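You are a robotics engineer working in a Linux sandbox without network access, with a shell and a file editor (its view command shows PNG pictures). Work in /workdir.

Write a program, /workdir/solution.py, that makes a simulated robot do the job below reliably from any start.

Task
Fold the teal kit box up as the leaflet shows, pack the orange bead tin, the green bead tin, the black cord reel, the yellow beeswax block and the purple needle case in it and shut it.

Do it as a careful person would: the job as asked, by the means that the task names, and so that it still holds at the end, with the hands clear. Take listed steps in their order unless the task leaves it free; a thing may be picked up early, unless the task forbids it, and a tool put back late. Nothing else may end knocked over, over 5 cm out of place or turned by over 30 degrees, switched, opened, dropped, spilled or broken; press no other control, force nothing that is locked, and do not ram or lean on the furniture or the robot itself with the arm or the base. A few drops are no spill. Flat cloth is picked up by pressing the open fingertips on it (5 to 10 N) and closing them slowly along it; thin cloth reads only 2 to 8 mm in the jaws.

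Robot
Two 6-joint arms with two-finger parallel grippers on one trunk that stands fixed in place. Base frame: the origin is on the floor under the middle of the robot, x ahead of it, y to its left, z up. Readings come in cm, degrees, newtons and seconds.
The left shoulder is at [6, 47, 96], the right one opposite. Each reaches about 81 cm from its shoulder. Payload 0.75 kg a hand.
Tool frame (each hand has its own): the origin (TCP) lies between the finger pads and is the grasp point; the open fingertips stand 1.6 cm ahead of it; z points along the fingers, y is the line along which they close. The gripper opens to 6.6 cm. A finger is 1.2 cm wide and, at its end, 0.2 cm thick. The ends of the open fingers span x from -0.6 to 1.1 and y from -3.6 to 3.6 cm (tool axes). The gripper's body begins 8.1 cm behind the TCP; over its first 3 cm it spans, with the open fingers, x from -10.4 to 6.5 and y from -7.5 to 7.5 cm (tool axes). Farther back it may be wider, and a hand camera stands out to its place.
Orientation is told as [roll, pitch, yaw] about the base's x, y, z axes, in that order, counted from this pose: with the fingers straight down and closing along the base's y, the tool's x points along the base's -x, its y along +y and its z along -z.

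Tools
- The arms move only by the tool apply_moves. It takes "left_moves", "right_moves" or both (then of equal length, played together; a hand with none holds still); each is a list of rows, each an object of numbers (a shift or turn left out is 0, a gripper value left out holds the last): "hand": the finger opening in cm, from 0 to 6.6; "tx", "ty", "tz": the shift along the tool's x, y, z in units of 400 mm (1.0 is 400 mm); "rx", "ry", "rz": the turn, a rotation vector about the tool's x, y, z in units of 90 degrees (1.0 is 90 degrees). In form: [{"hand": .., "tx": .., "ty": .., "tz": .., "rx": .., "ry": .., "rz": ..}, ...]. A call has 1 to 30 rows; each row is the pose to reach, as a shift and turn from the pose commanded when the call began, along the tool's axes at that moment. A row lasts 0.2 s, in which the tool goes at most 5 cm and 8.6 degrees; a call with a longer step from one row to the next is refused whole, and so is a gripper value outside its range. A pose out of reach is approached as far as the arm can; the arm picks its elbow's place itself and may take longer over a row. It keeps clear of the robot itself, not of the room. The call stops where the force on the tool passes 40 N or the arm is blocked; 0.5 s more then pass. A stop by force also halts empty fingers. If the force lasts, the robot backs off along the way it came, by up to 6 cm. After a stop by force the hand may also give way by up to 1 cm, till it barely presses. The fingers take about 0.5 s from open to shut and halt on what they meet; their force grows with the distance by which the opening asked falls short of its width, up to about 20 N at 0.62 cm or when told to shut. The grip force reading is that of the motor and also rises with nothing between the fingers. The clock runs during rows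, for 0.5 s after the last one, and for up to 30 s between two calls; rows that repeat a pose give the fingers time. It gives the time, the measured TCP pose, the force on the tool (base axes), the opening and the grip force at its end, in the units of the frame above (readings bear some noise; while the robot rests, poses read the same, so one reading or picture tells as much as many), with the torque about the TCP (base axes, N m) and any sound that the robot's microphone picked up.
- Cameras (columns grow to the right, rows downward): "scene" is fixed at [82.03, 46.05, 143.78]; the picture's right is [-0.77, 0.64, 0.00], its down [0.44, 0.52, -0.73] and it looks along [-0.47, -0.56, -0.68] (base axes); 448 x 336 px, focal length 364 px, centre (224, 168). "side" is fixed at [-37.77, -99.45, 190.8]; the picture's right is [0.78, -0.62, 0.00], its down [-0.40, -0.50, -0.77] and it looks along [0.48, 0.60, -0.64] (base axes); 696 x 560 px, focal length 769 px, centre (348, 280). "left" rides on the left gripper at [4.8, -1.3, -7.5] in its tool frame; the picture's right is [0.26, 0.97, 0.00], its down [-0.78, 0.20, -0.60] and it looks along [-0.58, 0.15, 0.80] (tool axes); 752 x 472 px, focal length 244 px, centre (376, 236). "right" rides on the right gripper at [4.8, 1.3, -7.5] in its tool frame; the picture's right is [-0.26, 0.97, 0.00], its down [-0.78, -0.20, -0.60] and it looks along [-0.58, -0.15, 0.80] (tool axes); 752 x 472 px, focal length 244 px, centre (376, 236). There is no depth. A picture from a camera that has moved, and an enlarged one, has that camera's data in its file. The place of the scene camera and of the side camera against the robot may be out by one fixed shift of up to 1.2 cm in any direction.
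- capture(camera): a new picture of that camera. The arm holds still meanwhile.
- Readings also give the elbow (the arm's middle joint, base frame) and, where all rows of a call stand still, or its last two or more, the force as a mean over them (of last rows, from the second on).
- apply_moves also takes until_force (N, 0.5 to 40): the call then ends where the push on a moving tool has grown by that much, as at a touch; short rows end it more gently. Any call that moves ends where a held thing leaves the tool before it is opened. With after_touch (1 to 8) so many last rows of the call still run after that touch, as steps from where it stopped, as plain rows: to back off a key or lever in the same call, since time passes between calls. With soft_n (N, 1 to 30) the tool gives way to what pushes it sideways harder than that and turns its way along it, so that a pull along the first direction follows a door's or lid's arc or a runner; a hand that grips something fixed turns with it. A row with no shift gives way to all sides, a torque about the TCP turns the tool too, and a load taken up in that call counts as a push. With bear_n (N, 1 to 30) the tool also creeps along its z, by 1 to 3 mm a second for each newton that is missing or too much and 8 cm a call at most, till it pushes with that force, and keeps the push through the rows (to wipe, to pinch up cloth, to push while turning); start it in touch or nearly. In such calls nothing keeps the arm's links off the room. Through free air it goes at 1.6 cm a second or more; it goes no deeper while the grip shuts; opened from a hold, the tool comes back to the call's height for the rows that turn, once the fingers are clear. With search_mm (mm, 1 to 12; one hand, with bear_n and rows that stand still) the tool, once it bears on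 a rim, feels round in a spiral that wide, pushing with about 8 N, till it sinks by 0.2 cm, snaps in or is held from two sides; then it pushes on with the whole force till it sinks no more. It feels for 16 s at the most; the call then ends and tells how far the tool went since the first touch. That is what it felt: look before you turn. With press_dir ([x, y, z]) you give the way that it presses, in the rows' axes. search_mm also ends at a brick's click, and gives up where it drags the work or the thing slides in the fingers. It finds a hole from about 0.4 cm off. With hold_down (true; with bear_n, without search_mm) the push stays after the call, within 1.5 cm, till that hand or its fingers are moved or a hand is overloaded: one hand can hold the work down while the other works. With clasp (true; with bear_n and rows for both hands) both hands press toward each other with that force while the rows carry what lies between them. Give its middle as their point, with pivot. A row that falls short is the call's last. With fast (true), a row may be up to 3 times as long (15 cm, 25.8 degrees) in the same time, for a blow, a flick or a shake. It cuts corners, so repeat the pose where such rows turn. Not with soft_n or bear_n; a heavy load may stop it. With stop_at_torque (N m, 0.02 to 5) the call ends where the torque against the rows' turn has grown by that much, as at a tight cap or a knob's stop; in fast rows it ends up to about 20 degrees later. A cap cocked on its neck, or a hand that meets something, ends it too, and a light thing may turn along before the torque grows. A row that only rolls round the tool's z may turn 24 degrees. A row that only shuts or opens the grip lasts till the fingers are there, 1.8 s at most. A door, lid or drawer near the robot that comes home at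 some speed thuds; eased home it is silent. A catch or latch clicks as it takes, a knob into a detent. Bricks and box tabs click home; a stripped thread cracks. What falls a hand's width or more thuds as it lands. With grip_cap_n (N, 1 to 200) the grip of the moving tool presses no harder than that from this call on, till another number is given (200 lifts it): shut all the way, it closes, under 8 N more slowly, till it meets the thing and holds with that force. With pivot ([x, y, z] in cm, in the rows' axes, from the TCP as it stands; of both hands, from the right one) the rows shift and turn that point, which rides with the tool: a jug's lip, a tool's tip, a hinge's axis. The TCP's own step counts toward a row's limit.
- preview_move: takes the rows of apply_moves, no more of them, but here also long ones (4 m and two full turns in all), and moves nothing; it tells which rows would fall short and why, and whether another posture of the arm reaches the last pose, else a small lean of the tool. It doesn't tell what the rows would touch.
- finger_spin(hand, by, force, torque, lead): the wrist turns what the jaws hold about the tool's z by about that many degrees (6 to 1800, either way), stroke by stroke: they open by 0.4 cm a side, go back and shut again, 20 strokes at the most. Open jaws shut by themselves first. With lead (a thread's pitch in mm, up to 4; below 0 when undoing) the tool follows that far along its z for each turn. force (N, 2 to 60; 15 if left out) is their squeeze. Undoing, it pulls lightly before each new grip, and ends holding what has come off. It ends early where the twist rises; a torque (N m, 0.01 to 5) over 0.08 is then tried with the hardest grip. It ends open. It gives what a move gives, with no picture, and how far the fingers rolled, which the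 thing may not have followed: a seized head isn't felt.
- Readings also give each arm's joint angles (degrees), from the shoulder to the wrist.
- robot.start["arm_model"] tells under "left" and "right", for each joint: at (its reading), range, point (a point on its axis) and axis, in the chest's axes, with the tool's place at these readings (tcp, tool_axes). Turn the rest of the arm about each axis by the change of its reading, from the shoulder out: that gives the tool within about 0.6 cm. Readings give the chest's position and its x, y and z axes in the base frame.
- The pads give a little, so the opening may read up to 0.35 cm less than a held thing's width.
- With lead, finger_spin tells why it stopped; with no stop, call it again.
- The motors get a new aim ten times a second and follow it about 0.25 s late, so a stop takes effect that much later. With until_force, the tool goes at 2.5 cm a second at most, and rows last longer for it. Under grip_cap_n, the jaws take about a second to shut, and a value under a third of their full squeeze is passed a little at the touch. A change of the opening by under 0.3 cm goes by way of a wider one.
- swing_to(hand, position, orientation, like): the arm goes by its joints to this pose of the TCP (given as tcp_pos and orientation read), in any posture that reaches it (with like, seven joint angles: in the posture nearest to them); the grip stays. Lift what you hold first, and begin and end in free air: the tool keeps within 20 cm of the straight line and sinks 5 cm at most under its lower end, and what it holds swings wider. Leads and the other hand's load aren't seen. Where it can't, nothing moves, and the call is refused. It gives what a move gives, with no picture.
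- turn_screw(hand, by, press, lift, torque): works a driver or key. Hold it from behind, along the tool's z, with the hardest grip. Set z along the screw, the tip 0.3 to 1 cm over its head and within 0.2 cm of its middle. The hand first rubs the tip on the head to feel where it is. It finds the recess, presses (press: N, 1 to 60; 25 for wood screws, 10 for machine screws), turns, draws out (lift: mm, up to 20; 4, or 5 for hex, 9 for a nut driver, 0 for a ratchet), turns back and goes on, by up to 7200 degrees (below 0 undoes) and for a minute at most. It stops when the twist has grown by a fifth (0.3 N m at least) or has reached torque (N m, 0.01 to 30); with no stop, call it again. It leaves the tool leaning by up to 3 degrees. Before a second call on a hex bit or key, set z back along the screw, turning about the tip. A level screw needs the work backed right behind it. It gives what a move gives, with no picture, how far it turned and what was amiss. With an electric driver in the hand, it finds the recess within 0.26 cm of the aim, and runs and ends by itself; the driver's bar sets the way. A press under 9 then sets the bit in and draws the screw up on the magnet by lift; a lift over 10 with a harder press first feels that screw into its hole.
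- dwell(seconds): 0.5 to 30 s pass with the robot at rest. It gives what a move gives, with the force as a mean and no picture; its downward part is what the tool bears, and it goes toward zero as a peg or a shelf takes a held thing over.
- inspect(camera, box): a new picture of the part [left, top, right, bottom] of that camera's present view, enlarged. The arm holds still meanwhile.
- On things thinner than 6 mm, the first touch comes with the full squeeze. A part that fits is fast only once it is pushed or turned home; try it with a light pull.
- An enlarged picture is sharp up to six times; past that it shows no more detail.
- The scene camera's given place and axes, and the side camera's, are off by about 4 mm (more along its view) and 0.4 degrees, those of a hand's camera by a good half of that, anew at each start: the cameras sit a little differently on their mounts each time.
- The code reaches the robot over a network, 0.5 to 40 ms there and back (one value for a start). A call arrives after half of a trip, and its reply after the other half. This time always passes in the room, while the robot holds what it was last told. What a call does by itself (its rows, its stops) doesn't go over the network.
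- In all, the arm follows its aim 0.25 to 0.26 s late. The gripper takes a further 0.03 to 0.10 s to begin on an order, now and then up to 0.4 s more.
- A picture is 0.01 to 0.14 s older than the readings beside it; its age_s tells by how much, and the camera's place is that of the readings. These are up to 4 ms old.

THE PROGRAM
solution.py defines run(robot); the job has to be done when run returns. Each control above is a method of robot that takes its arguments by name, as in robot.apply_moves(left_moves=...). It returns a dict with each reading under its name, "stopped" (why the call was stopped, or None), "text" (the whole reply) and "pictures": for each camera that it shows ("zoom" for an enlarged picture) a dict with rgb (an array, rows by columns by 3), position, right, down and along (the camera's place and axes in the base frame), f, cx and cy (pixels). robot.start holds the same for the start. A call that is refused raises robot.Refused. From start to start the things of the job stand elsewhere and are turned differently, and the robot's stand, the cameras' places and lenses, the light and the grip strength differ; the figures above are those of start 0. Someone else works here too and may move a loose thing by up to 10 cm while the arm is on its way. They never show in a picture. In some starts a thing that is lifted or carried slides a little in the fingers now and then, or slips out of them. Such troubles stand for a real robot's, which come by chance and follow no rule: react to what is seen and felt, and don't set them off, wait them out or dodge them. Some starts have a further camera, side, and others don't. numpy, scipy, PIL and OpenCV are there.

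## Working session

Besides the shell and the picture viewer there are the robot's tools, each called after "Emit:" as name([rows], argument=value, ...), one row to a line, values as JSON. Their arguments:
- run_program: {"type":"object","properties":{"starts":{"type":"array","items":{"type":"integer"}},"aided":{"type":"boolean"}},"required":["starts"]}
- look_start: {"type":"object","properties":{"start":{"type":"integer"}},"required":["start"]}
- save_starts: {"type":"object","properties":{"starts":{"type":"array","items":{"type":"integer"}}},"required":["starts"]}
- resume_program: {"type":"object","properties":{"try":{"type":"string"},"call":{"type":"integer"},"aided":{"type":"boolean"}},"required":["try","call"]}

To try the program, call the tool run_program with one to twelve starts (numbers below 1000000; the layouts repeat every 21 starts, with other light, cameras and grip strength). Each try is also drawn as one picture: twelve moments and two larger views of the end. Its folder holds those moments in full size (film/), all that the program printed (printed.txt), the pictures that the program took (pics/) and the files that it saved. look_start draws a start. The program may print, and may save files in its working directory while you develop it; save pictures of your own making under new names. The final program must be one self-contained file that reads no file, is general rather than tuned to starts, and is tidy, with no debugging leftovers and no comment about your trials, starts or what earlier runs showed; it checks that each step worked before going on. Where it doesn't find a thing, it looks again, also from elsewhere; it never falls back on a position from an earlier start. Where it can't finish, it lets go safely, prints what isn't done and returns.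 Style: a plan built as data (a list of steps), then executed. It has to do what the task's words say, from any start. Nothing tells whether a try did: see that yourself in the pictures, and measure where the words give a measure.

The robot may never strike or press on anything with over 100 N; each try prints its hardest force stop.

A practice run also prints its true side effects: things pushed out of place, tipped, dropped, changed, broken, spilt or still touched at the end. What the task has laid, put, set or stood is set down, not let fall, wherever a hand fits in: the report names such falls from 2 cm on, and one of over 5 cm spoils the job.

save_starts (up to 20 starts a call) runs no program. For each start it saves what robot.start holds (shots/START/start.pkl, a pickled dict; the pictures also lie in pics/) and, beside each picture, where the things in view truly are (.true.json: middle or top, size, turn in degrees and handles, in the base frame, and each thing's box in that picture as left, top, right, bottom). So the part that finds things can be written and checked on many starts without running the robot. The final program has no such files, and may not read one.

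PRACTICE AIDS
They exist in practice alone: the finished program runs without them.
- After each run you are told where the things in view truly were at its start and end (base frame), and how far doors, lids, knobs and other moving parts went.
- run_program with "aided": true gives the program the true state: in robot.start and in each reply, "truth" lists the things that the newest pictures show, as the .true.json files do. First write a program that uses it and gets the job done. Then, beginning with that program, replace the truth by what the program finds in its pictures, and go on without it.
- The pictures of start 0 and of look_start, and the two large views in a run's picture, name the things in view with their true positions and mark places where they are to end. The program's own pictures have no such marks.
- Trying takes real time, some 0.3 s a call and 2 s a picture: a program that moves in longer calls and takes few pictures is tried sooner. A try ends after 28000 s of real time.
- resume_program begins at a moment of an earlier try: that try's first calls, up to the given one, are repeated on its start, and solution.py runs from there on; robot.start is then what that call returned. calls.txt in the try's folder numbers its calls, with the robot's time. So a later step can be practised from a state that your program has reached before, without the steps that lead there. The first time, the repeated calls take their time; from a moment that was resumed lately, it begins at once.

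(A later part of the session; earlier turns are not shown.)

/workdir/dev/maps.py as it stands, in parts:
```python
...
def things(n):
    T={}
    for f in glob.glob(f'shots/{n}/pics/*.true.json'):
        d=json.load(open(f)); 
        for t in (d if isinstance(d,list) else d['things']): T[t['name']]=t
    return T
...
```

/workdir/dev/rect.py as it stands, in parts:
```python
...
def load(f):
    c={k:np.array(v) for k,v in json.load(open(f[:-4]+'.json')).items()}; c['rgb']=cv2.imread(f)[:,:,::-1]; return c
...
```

Emit:
run_program(starts=[9,9,3,3,9,3])

```text
start 9: the program crashed; ended at 41 s after 7 calls; force stops 0; side effects: none; picture: runs/076_start9/film.png
truly, at the start (base frame, cm): teal kit box middle [37.9, 7.4, 74.1], turned -82.0 degrees; orange bead tin middle [39.0, -19.6, 75.0], turned 92.0 degrees; teal kit box inside top [38.1, 7.4, 74.3], turned -82.0 degrees; green bead tin middle [28.4, -14.0, 75.0], turned 93.0 degrees; black cord reel middle [47.0, -20.6, 75.1], turned -157.0 degrees; yellow beeswax block middle [52.5, -11.2, 74.9], turned -32.0 degrees; purple needle case middle [38.1, -11.8, 74.8], turned -72.0 degrees; teal kit box front wall middle [29.4, 6.2, 74.1], turned to -0.0 degrees (shut 90.0, open 0.0); teal kit box wall top middle [27.0, 5.8, 74.1], turned to -0.0 degrees (shut 90.0, open 0.0); teal kit box right side middle [39.4, -3.4, 74.1], turned to 0.0 degrees (shut 90.0, open 0.0); teal kit box inner wall middle [24.5, 5.5, 74.1], turned to 0.0 degrees (shut 90.0, open 0.0); teal kit box right front ear middle [30.7, -4.5, 74.1], turned to -0.0 degrees (shut 90.0, open 0.0); teal kit box back wall middle [46.4, 8.5, 74.1], turned to -0.0 degrees (shut 90.0, open 0.0); teal kit box left side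 middle [36.4, 18.1, 74.1], turned to 0.0 degrees (shut 90.0, open 0.0); teal kit box left front ear middle [27.7, 16.8, 74.1], turned to -0.0 degrees (shut 90.0, open 0.0); teal kit box right back ear middle [47.8, -2.2, 74.1], turned to 0.0 degrees (shut 90.0, open 0.0)
truly, at the end (base frame, cm): teal kit box middle [37.9, 7.4, 74.1], turned -82.0 degrees; orange bead tin middle [39.0, -19.6, 75.0], turned 92.0 degrees; teal kit box inside top [38.1, 7.4, 74.3], turned -82.0 degrees; green bead tin middle [28.4, -14.0, 75.0], turned 93.0 degrees; black cord reel middle [47.0, -20.6, 75.1], turned -157.0 degrees; yellow beeswax block middle [52.5, -11.2, 74.9], turned -32.0 degrees; purple needle case middle [38.1, -11.8, 74.8], turned -72.0 degrees; teal kit box front wall middle [29.4, 6.2, 74.1], turned to -0.0 degrees (shut 90.0, open 0.0); teal kit box wall top middle [27.0, 5.8, 74.1], turned to -0.0 degrees (shut 90.0, open 0.0); teal kit box inner wall middle [24.5, 5.5, 74.1], turned to 0.0 degrees (shut 90.0, open 0.0); teal kit box right side middle [39.4, -3.4, 74.1], turned to 0.0 degrees (shut 90.0, open 0.0); teal kit box right front ear middle [30.7, -4.5, 74.1], turned to -0.0 degrees (shut 90.0, open 0.0); teal kit box back wall middle [46.4, 8.5, 74.1], turned to -0.0 degrees (shut 90.0, open 0.0); teal kit box left side middle [36.4, 18.1, 74.1], turned to 0.0 degrees (shut 90.0, open 0.0); teal kit box left front ear middle [27.7, 16.8, 74.1], turned to -0.0 degrees (shut 90.0, open 0.0); teal kit box right back ear middle [47.8, -2.2, 74.1], turned to 0.0 degrees (shut 90.0, open 0.0)
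truly, parts that move: teal kit box front wall turns from 90 (shut) to 0 (open) degrees: -0 at the start, -0 to -0 on the way, -0 at the end; teal kit box wall top turns from 90 (shut) to 0 (open) degrees: -0 at the start, -0 to -0 on the way, -0 at the end; teal kit box right side turns from 90 (shut) to 0 (open) degrees: 0 at the start, 0 to 0 on the way, 0 at the end; teal kit box inner wall turns from 90 (shut) to 0 (open) degrees: 0 at the start, 0 to 0 on the way, 0 at the end; teal kit box right front ear turns from 90 (shut) to 0 (open) degrees: -0 at the start, -0 to -0 on the way, -0 at the end; teal kit box back wall turns from 90 (shut) to 0 (open) degrees: -0 at the start, -0 to -0 on the way, -0 at the end; teal kit box left side turns from 90 (shut) to 0 (open) degrees: 0 at the start, 0 to 0 on the way, 0 at the end; teal kit box left front ear turns from 90 (shut) to 0 (open) degrees: -0 at the start, -0 to -0 on the way, -0 at the end
begin 23:44:57 2 ['stopped', 'text', 'time', 'left_tcp_pos', 'left_orientation', 'left_contact_force', 'left_wrist_torque', 'left_gripper_width', 'left_gripper_force', 'left_joint angles', 'left_elbow', 'right_tcp_pos', 'right_orientation', 'right_contact_force', 'right_wrist_torque', 'right_gripper_width', 'right_gripper_force', 'right_joint angles', 'right_elbow', 'chest position', 'chest axes', 'pictures', 'arm_model']
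dwell 20.63688564300537
Traceback (most recent call last):
  File "solution.py", line 7, in run
    print('5 caps',time.time()-t,r['time']); t=time.time()
                                 ~^^^^^^^^
KeyError: 'time'

start 3: the program crashed; ended at 41 s after 7 calls; force stops 0; side effects: none; picture: runs/076_start3/film.png
truly, at the start (base frame, cm): teal kit box middle [35.6, 11.0, 74.1], turned -89.0 degrees; orange bead tin middle [34.8, -16.9, 75.0], turned -18.0 degrees; teal kit box inside top [35.8, 11.0, 74.3], turned -89.0 degrees; green bead tin middle [42.7, -15.4, 75.0], turned -104.0 degrees; black cord reel middle [27.5, -23.8, 75.1], turned -6.0 degrees; yellow beeswax block middle [47.7, -5.3, 74.9], turned -157.0 degrees; purple needle case middle [58.3, -11.0, 74.8], turned -4.0 degrees; teal kit box right side middle [35.8, 0.2, 74.1], turned to 0.0 degrees (shut 90.0, open 0.0); teal kit box front wall middle [27.1, 10.8, 74.1], turned to -0.0 degrees (shut 90.0, open 0.0); teal kit box wall top middle [24.6, 10.8, 74.1], turned to -0.0 degrees (shut 90.0, open 0.0); teal kit box right front ear middle [27.1, 0.0, 74.1], turned to -0.0 degrees (shut 90.0, open 0.0); teal kit box back wall middle [44.2, 11.2, 74.1], turned to -0.0 degrees (shut 90.0, open 0.0); teal kit box inner wall middle [22.1, 10.7, 74.1], turned to 0.0 degrees (shut 90.0, open 0.0); teal kit box right back ear middle [44.3, 0.4, 74.1], turned to 0.0 degrees (shut 90.0, open 0.0); teal kit box left side middle [35.4, 21.8, 74.1], turned to 0.0 degrees (shut 90.0, open 0.0); teal kit box left front ear middle [26.7, 21.6, 74.1], turned to -0.0 degrees (shut 90.0, open 0.0)
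truly, at the end (base frame, cm): teal kit box middle [35.6, 11.0, 74.1], turned -89.0 degrees; orange bead tin middle [34.8, -16.9, 75.0], turned -18.0 degrees; teal kit box inside top [35.8, 11.0, 74.3], turned -89.0 degrees; green bead tin middle [42.7, -15.4, 75.0], turned -104.0 degrees; black cord reel middle [27.5, -23.8, 75.1], turned -6.0 degrees; yellow beeswax block middle [47.7, -5.3, 74.9], turned -157.0 degrees; purple needle case middle [58.3, -11.0, 74.8], turned -4.0 degrees; teal kit box right side middle [35.8, 0.2, 74.1], turned to 0.0 degrees (shut 90.0, open 0.0); teal kit box front wall middle [27.1, 10.8, 74.1], turned to -0.0 degrees (shut 90.0, open 0.0); teal kit box wall top middle [24.6, 10.8, 74.1], turned to -0.0 degrees (shut 90.0, open 0.0); teal kit box right front ear middle [27.1, 0.0, 74.1], turned to -0.0 degrees (shut 90.0, open 0.0); teal kit box back wall middle [44.2, 11.2, 74.1], turned to -0.0 degrees (shut 90.0, open 0.0); teal kit box right back ear middle [44.3, 0.4, 74.1], turned to 0.0 degrees (shut 90.0, open 0.0); teal kit box inner wall middle [22.1, 10.7, 74.1], turned to 0.0 degrees (shut 90.0, open 0.0); teal kit box left side middle [35.4, 21.8, 74.1], turned to 0.0 degrees (shut 90.0, open 0.0); teal kit box left front ear middle [26.7, 21.6, 74.1], turned to -0.0 degrees (shut 90.0, open 0.0)
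truly, parts that move: teal kit box right side turns from 90 (shut) to 0 (open) degrees: 0 at the start, 0 to 0 on the way, 0 at the end; teal kit box front wall turns from 90 (shut) to 0 (open) degrees: -0 at the start, -0 to -0 on the way, -0 at the end; teal kit box wall top turns from 90 (shut) to 0 (open) degrees: -0 at the start, -0 to -0 on the way, -0 at the end; teal kit box right front ear turns from 90 (shut) to 0 (open) degrees: -0 at the start, -0 to -0 on the way, -0 at the end; teal kit box back wall turns from 90 (shut) to 0 (open) degrees: -0 at the start, -0 to -0 on the way, -0 at the end; teal kit box inner wall turns from 90 (shut) to 0 (open) degrees: 0 at the start, 0 to 0 on the way, 0 at the end; teal kit box right back ear turns from 90 (shut) to 0 (open) degrees: 0 at the start, 0 to 0 on the way, 0 at the end; teal kit box left side turns from 90 (shut) to 0 (open) degrees: 0 at the start, 0 to 0 on the way, 0 at the end
begin 23:44:57 2 ['stopped', 'text', 'time', 'left_tcp_pos', 'left_orientation', 'left_contact_force', 'left_wrist_torque', 'left_gripper_width', 'left_gripper_force', 'left_joint angles', 'left_elbow', 'right_tcp_pos', 'right_orientation', 'right_contact_force', 'right_wrist_torque', 'right_gripper_width', 'right_gripper_force', 'right_joint angles', 'right_elbow', 'chest position', 'chest axes', 'pictures', 'arm_model']
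dwell 21.00099802017212
Traceback (most recent call last):
  File "solution.py", line 7, in run
    print('5 caps',time.time()-t,r['time']); t=time.time()
                                 ~^^^^^^^^
KeyError: 'time'
```

```bash
cd /workdir; cat dev/fit3.py | head -40; cat dev/rect.py | head -12; ls runs/030_start9/pics runs/040_start9/pics runs/064_start9/pics | head -60 | tr '\n' ' '; python3 - <<'E'
import cv2,glob,numpy as np
fs=[sorted(glob.glob(f'runs/{r}_start9/pics/*left.png'))[i] for r,i in (('030',1),('036',-1),('050',-1),('064',-1))]+['shots/4/pics/000_left.png','shots/13/pics/000_right.png']
ims=[cv2.imread(f) for f in fs]; print(fs)
cv2.imwrite('/tmp/m.png',np.vstack([np.hstack(ims[i:i+2]) for i in (0,2,4)]))
E
```

```text
exec(open('/workdir/dev/lib0.py').read()); exec(open('/workdir/dev/kin.py').read())
from scipy.optimize import least_squares
np.set_printoptions(precision=2,suppress=True,linewidth=160)
D=pickle.load(open('/tmp/hid.pkl','rb'))
def grav(h,q):
    p,R,O,Z=chain(h,q); g=np.array([0,0,-1.])
    M=[(.8,(O[1]+O[2])/2,1),(.7,O[2]+(O[3]-O[2])*.55,2),(.75,O[3]+R[:,2]*7-R[:,0]*1,5)]
    return np.array([sum(m*Z[j]@np.cross(P-O[j],g) for m,P,last in M if j<=last) for j in range(6)])*.0981
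for run in ('006_start9','006_start3'):
  for h in SIDE:
    d=[x for x in D if x[0]==run and x[1]==h and x[9][:3].max()<.15 and x[8]<.4]
    for mode in (0,1,2):
      def f(x,raw=False):
        out=[]
        for _,_,q,p,R,pc,Rc,n,med,sd,tcp,Rt in d:
            q=ik(h,tcp,Rt,q); cp=Rt.T@(pc-tcp); cR=Rt.T@Rc
            g=grav(h,q)
            qq=q+np.radians(x[:6]+(mode>0)*x[15:21]*g+(mode>1)*x[21:27]*np.tanh(g/.03)); P,RR=fk(h,qq)
            pm=P+RR@(cp+x[6:9]); Rm=RR@cR@rv(x[9:12])
            Bz=rv([0,0,x[14]]); o=np.array([37,9,74.]); p2=o+Bz@(p-o)+[x[12],x[13],0]; R2=Bz@R
            e=np.r_[(pm+Rm[:,2]*9)-(p2+R2[:,2]*9),np.degrees(Rot.from_matrix(Rm@R2.T).as_rotvec())]
            out.append(e if raw else e/np.r_[sd[:3]+.03,np.degrees(sd[3:])+.08])
        if raw: return np.array(out)
        return np.r_[np.ravel(out),x[:6]/4,x[6:9]/.2,x[9:12]/.3,x[12:14]/.05,x[14]/.4,x[15:21]/1,x[21:27]/.5]
      r=least_squares(f,np.zeros(27),loss='soft_l1'); x=r.x
      print(run,h,len(d),mode,'rms',f(x,True).std(0),'dq',x[:6],'cam',x[6:12],'box',x[12:15],*([x[15:21]] if mode else []),*([x[21:]] if mode>1 else []))
import numpy as np,cv2,json,sys
def load(f):
    c={k:np.array(v) for k,v in json.load(open(f[:-4]+'.json')).items()}; c['rgb']=cv2.imread(f)[:,:,::-1]; return c
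def proj(c,P):
    d=P-c['position']; z=d@c['along']
    return np.stack([c['cx']+c['f']*(d@c['right'])/z-.5,c['cy']+c['f']*(d@c['down'])/z-.5],-1)
def rect(c,o,yaw,xs,ys,z):
    a=np.radians(yaw); X,Y=np.meshgrid(xs,ys)
    P=np.stack([o[0]+X*np.cos(a)-Y*np.sin(a),o[1]+X*np.sin(a)+Y*np.cos(a),X*0+z],-1)
    uv=proj(c,P).astype(np.float32)
    return cv2.remap(np.ascontiguousarray(c['rgb']),uv[...,0],uv[...,1],cv2.INTER_CUBIC)
runs/030_start9/pics: 198_left.json 198_left.png 199_side.json 199_side.png 200_left.json 200_left.png 211_left.json 211_left.png 237_left.json 237_left.png 242_left.json 242_left.png  runs/040_start9/pics: 391_side.json 391_side.png 392_left.json 392_left.png 402_left.json 402_left.png 403_scene.json 403_scene.png 404_zoom.json 404_zoom.png  runs/064_start9/pics: 728_side.json 728_side.png 729_side.json 729_side.png 730_scene.json 730_scene.png 731_left.json 731_left.png 738_left.json 738_left.png 739_side.json 739_side.png 748_side.json 748_side.png 750_side.json 750_side.png 753_side.json 753_side.png 755_side.json 755_side.png 757_side.json 757_side.png 759_side.json 759_side.png 762_side.json 762_side.png 764_side.json 764_side.png 766_side.json 766_side.png 768_side.json 768_side.png 770_side.json ['runs/030_start9/pics/200_left.png', 'runs/036_start9/pics/334_left.png', 'runs/050_start9/pics/750_left.png', 'runs/064_start9/pics/778_left.png', 'shots/4/pics/000_left.png', 'shots/13/pics/000_right.png']
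```

View /tmp/m.png

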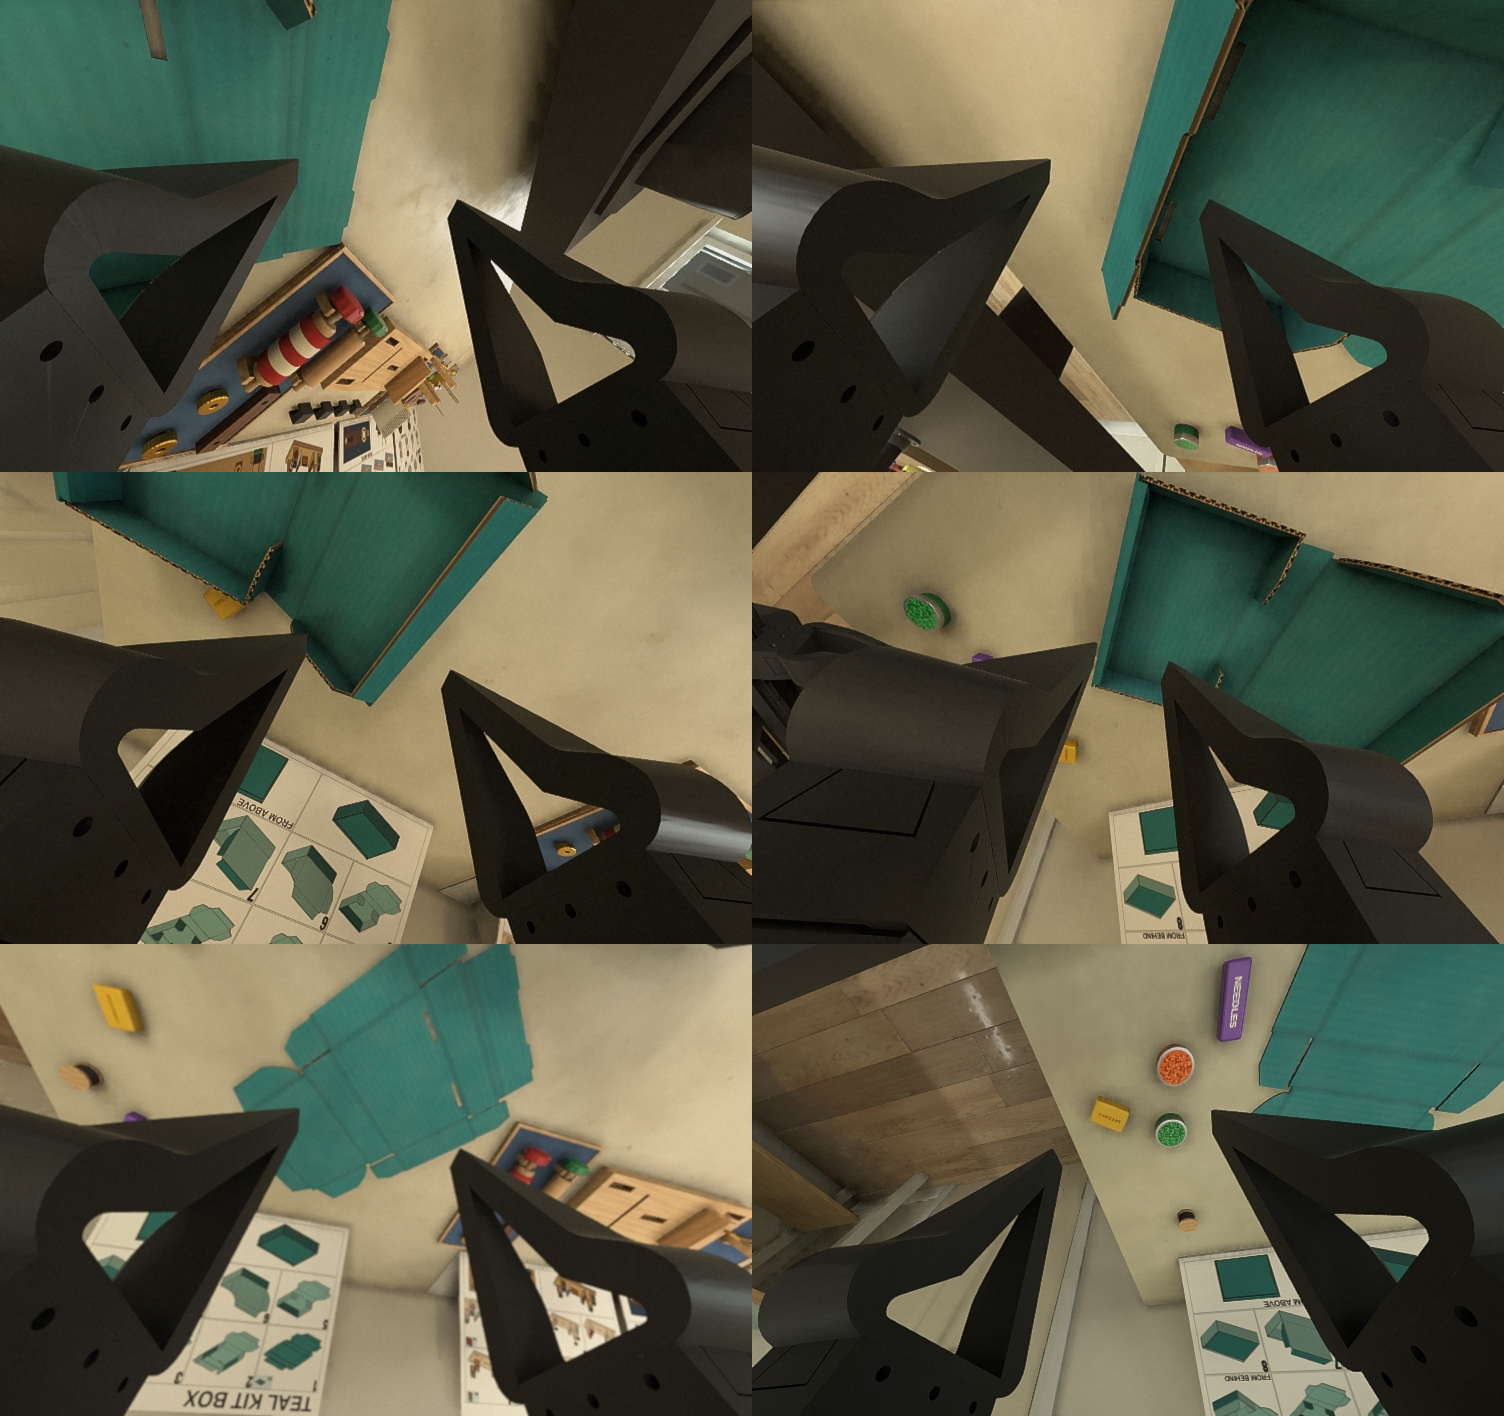

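```bash
cd /workdir; grep -n "grip_cap" dev/e*.py | cut -c1-210 | head; python3 - <<'E'
import cv2,glob,numpy as np,json
for h in ('left','right'):
    acc=[];fs=[]
    for n in range(20):
        im=cv2.imread(f'shots/{n}/pics/000_{h}.png'); c=json.load(open(f'shots/{n}/pics/000_{h}.json')); fs.append((round(c['f']),c['cx'],c['cy'],im.shape[:2]))
        k=244/c['f']; M=np.array([[k,0,376-k*c['cx']],[0,k,236-k*c['cy']]])
        acc.append(cv2.warpAffine((im.max(2)<75).astype(np.float32),M,(752,472),borderMode=cv2.BORDER_REPLICATE))
    print(h,fs[:20]); cv2.imwrite(f'/tmp/f_{h}.png',(np.mean(acc,0)*255).astype(np.uint8))
a=cv2.imread('/tmp/f_left.png');b=cv2.imread('/tmp/f_right.png'); cv2.imwrite('/tmp/m.png',np.hstack([a,b]))
E
```

```text
dev/e13.py:7:        b.drive(h,[held(H,th0,7,0,4.6),held(H,th0,s,0)],hold=1,grip_cap_n=200)
dev/e6.py:21:        b.fpath(h,[(W(-7.4,0,.28),RR(-2.5),B@[0,0,-press],0)],tv(5.6),hold=1,grip_cap_n=cap); st('shut')
dev/e6.py:27:        b.path(h,[P(-7.4,1,phi,6.6)],grip_cap_n=200);b.path(h,[P(-7.4,6,0,6.6)]); st('off')
dev/e7.py:8:    b.drive(h,[H.A(a,.28,-2.2,5.7,11,0)],hold=1,grip_cap_n=12); H.st('shut')
dev/e7.py:12:    b.drive(h,[H.A(a,zA(phi),phi,6.6,8,6.6)],hold=2,grip_cap_n=200); H.st('open')
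dev/e7.py:14:    b.drive(h,[H.A(a,zA(0),0,5.6,11,0)],hold=1,grip_cap_n=8); H.st('shut')
dev/e8.py:13:        b.drive(h,[H.A(a,1.5,t0,w,g=w),H.A(a,.5,t0,w)],hold=3,grip_cap_n=200); b.drive(h,[H.A(a,.28,t0,w,11)],hold=1); out=[brief()]
dev/e8.py:14:        b.drive(h,[H.A(a,.28,t0,5.5,11,0)],hold=1,grip_cap_n=cap); out.append(brief())
dev/e9.py:7:    b.drive(h,[H.A(a,1.5,t0,w,g=w),H.A(a,.5,t0,w)],hold=1,grip_cap_n=200); b.drive(h,[H.A(a,.28,t0,w,press)],hold=1); H.st('press')
dev/e9.py:8:    b.drive(h,[H.A(a,.28,t0,w-.5,press,0)],hold=1,grip_cap_n=cap); H.st('shut')
left [(244, 376.0, 236.0, (472, 752)), (244, 376.0, 236.0, (472, 752)), (244, 376.0, 236.0, (472, 752)), (244, 376.0, 236.0, (472, 752)), (244, 376.0, 236.0, (472, 752)), (244, 376.0, 236.0, (472, 752)), (244, 376.0, 236.0, (472, 752)), (244, 376.0, 236.0, (472, 752)), (244, 376.0, 236.0, (472, 752)), (244, 376.0, 236.0, (472, 752)), (244, 376.0, 236.0, (472, 752)), (244, 376.0, 236.0, (472, 752)), (244, 376.0, 236.0, (472, 752)), (244, 376.0, 236.0, (472, 752)), (244, 376.0, 236.0, (472, 752)), (244, 376.0, 236.0, (472, 752)), (244, 376.0, 236.0, (472, 752)), (244, 376.0, 236.0, (472, 752)), (244, 376.0, 236.0, (472, 752)), (244, 376.0, 236.0, (472, 752))]
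right [(244, 376.0, 236.0, (472, 752)), (244, 376.0, 236.0, (472, 752)), (244, 376.0, 236.0, (472, 752)), (244, 376.0, 236.0, (472, 752)), (244, 376.0, 236.0, (472, 752)), (244, 376.0, 236.0, (472, 752)), (244, 376.0, 236.0, (472, 752)), (244, 376.0, 236.0, (472, 752)), (244, 376.0, 236.0, (472, 752)), (244, 376.0, 236.0, (472, 752)), (244, 376.0, 236.0, (472, 752)), (244, 376.0, 236.0, (472, 752)), (244, 376.0, 236.0, (472, 752)), (244, 376.0, 236.0, (472, 752)), (244, 376.0, 236.0, (472, 752)), (244, 376.0, 236.0, (472, 752)), (244, 376.0, 236.0, (472, 752)), (244, 376.0, 236.0, (472, 752)), (244, 376.0, 236.0, (472, 752)), (244, 376.0, 236.0, (472, 752))]
```

View /tmp/m.png

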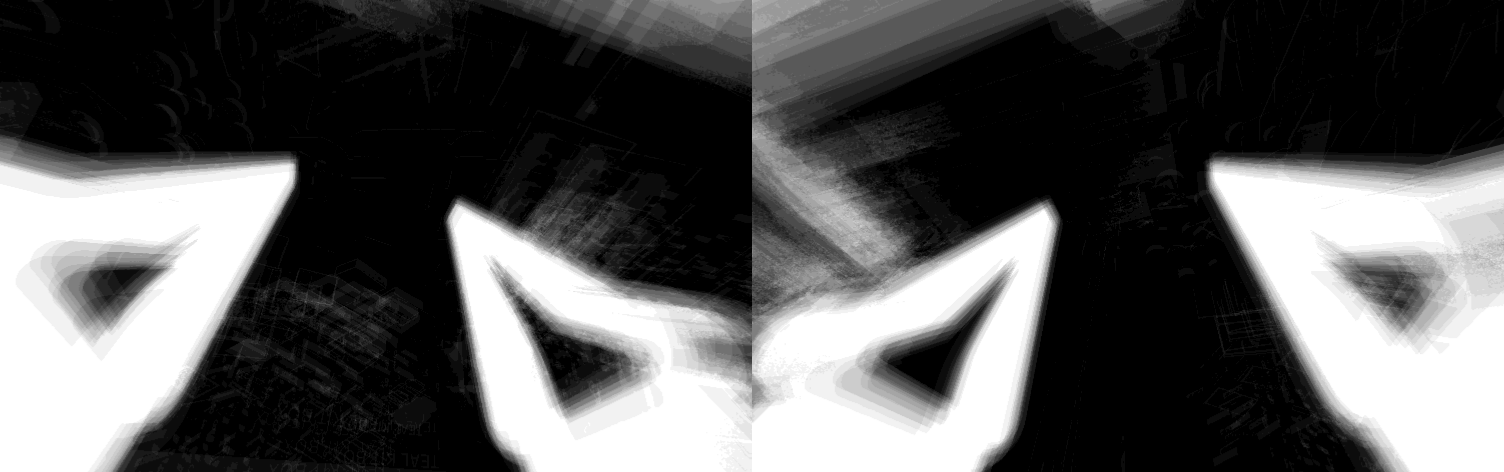

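```bash
cd /workdir; python3 - <<'E'
import pickle,numpy as np,json
exec(open('dev/maps.py').read().split("if __name__")[0])
acc={}
for n in range(20):
    T=things(n); b=T['teal kit box']; a=np.radians(b['yaw']); R=np.array([[np.cos(a),np.sin(a)],[-np.sin(a),np.cos(a)]])
    for k,t in T.items():
        if k.startswith('teal') and 'centre' in t: acc.setdefault(k,[]).append([*R@(np.array(t['centre'][:2])-b['centre'][:2]),*t['size']])
for k,v in acc.items(): print(k[13:],np.round(np.mean(v,0),2))
print(T['teal kit box lid'])
s=pickle.load(open('shots/3/start.pkl','rb')); print({k:v for k,v in s['pictures']['left'].items() if k!='rgb'}); print(s['left_tcp_pos'],s['left_orientation'])
L=pickle.load(open('runs/040_start9/log.pkl','rb')); print([ (l[1],list(l[2].keys())) for l in L if l[1] in('cap','zoom')][-2:]); print(open('runs/040_start9/pics/404_zoom.json').read())
E
```

```text
Traceback (most recent call last):
  File "<stdin>", line 7, in <module>
KeyError: 'size'
```

```bash
cd /workdir; python3 - <<'E'
import pickle,numpy as np,json
exec(open('dev/maps.py').read().split("if __name__")[0])
acc={}
for n in range(20):
    T=things(n); b=T['teal kit box']; a=np.radians(b['yaw']); R=np.array([[np.cos(a),np.sin(a)],[-np.sin(a),np.cos(a)]])
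    for k,t in T.items():
        if k.startswith('teal') and 'centre' in t: acc.setdefault(k,[]).append([*R@(np.array(t['centre'][:2])-b['centre'][:2]),*t.get('size',[0,0,0])])
print({k[13:]:np.round(np.mean(v,0),2).tolist()[:2] for k,v in acc.items()})
print(T['teal kit box lid'])
s=pickle.load(open('shots/3/start.pkl','rb')); print({k:v for k,v in s['pictures']['left'].items() if k!='rgb'}); print(s['left_tcp_pos'],s['left_orientation'])
L=pickle.load(open('runs/040_start9/log.pkl','rb')); print([ (l[1],list(l[2].keys())) for l in L if l[1] in('cap','zoom')][-2:]); print(open('runs/040_start9/pics/404_zoom.json').read())
E
```

```text
{'': [0.0, 0.0], 'back wall': [-0.02, 8.59], 'lid': [-0.03, 16.65], 'left back ear': [-10.83, 8.48], 'left lid wing': [-9.83, 16.86], 'right back ear': [10.78, 8.55], 'left side': [-10.81, -0.02], 'right lid wing': [9.75, 16.95], 'right side': [10.84, 0.05], 'lid flap': [-0.13, 24.21], 'front wall': [0.03, -8.55], 'wall top': [0.02, -11.03], 'left front ear': [-10.77, -8.8], 'inner wall': [0.04, -13.51], 'right front ear': [10.83, -8.74]}
{'name': 'teal kit box lid', 'centre': [52.3, 34.0, 74.1], 'moves': 'turns', 'axis': [1.0, 0.06, 0.0], 'pivot': [52.6, 28.1, 74.1], 'now': 0.0, 'shut_open': [90.0, 0.0], 'box': [416, 233, 493, 300]}
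{'position': array([ 29.71,   6.39, 105.25]), 'right': array([-0.2516,  0.9676,  0.0223]), 'down': array([0.7847, 0.1905, 0.5899]), 'along': array([ 0.5666,  0.166 , -0.8072]), 'f': 243.8, 'cx': 376.0, 'cy': 236.0, 'age_s': 0.084}
[34.38, 7.71, 97.74] [1.1, 0.8, -0.2]
[('cap', ['stopped', 'taken', 'truth']), ('zoom', ['stopped', '2.67 times; it has an f, cx and cy of its own', 'truth'])]
{"position": [14.91, -63.39, 135.76], "right": [0.9029, -0.4299, 0.0], "down": [-0.2543, -0.534, -0.8064], "along": [0.3467, 0.728, -0.5914], "f": 1230.9, "cx": 373.3, "cy": 216.0, "age_s": 0.098}
```

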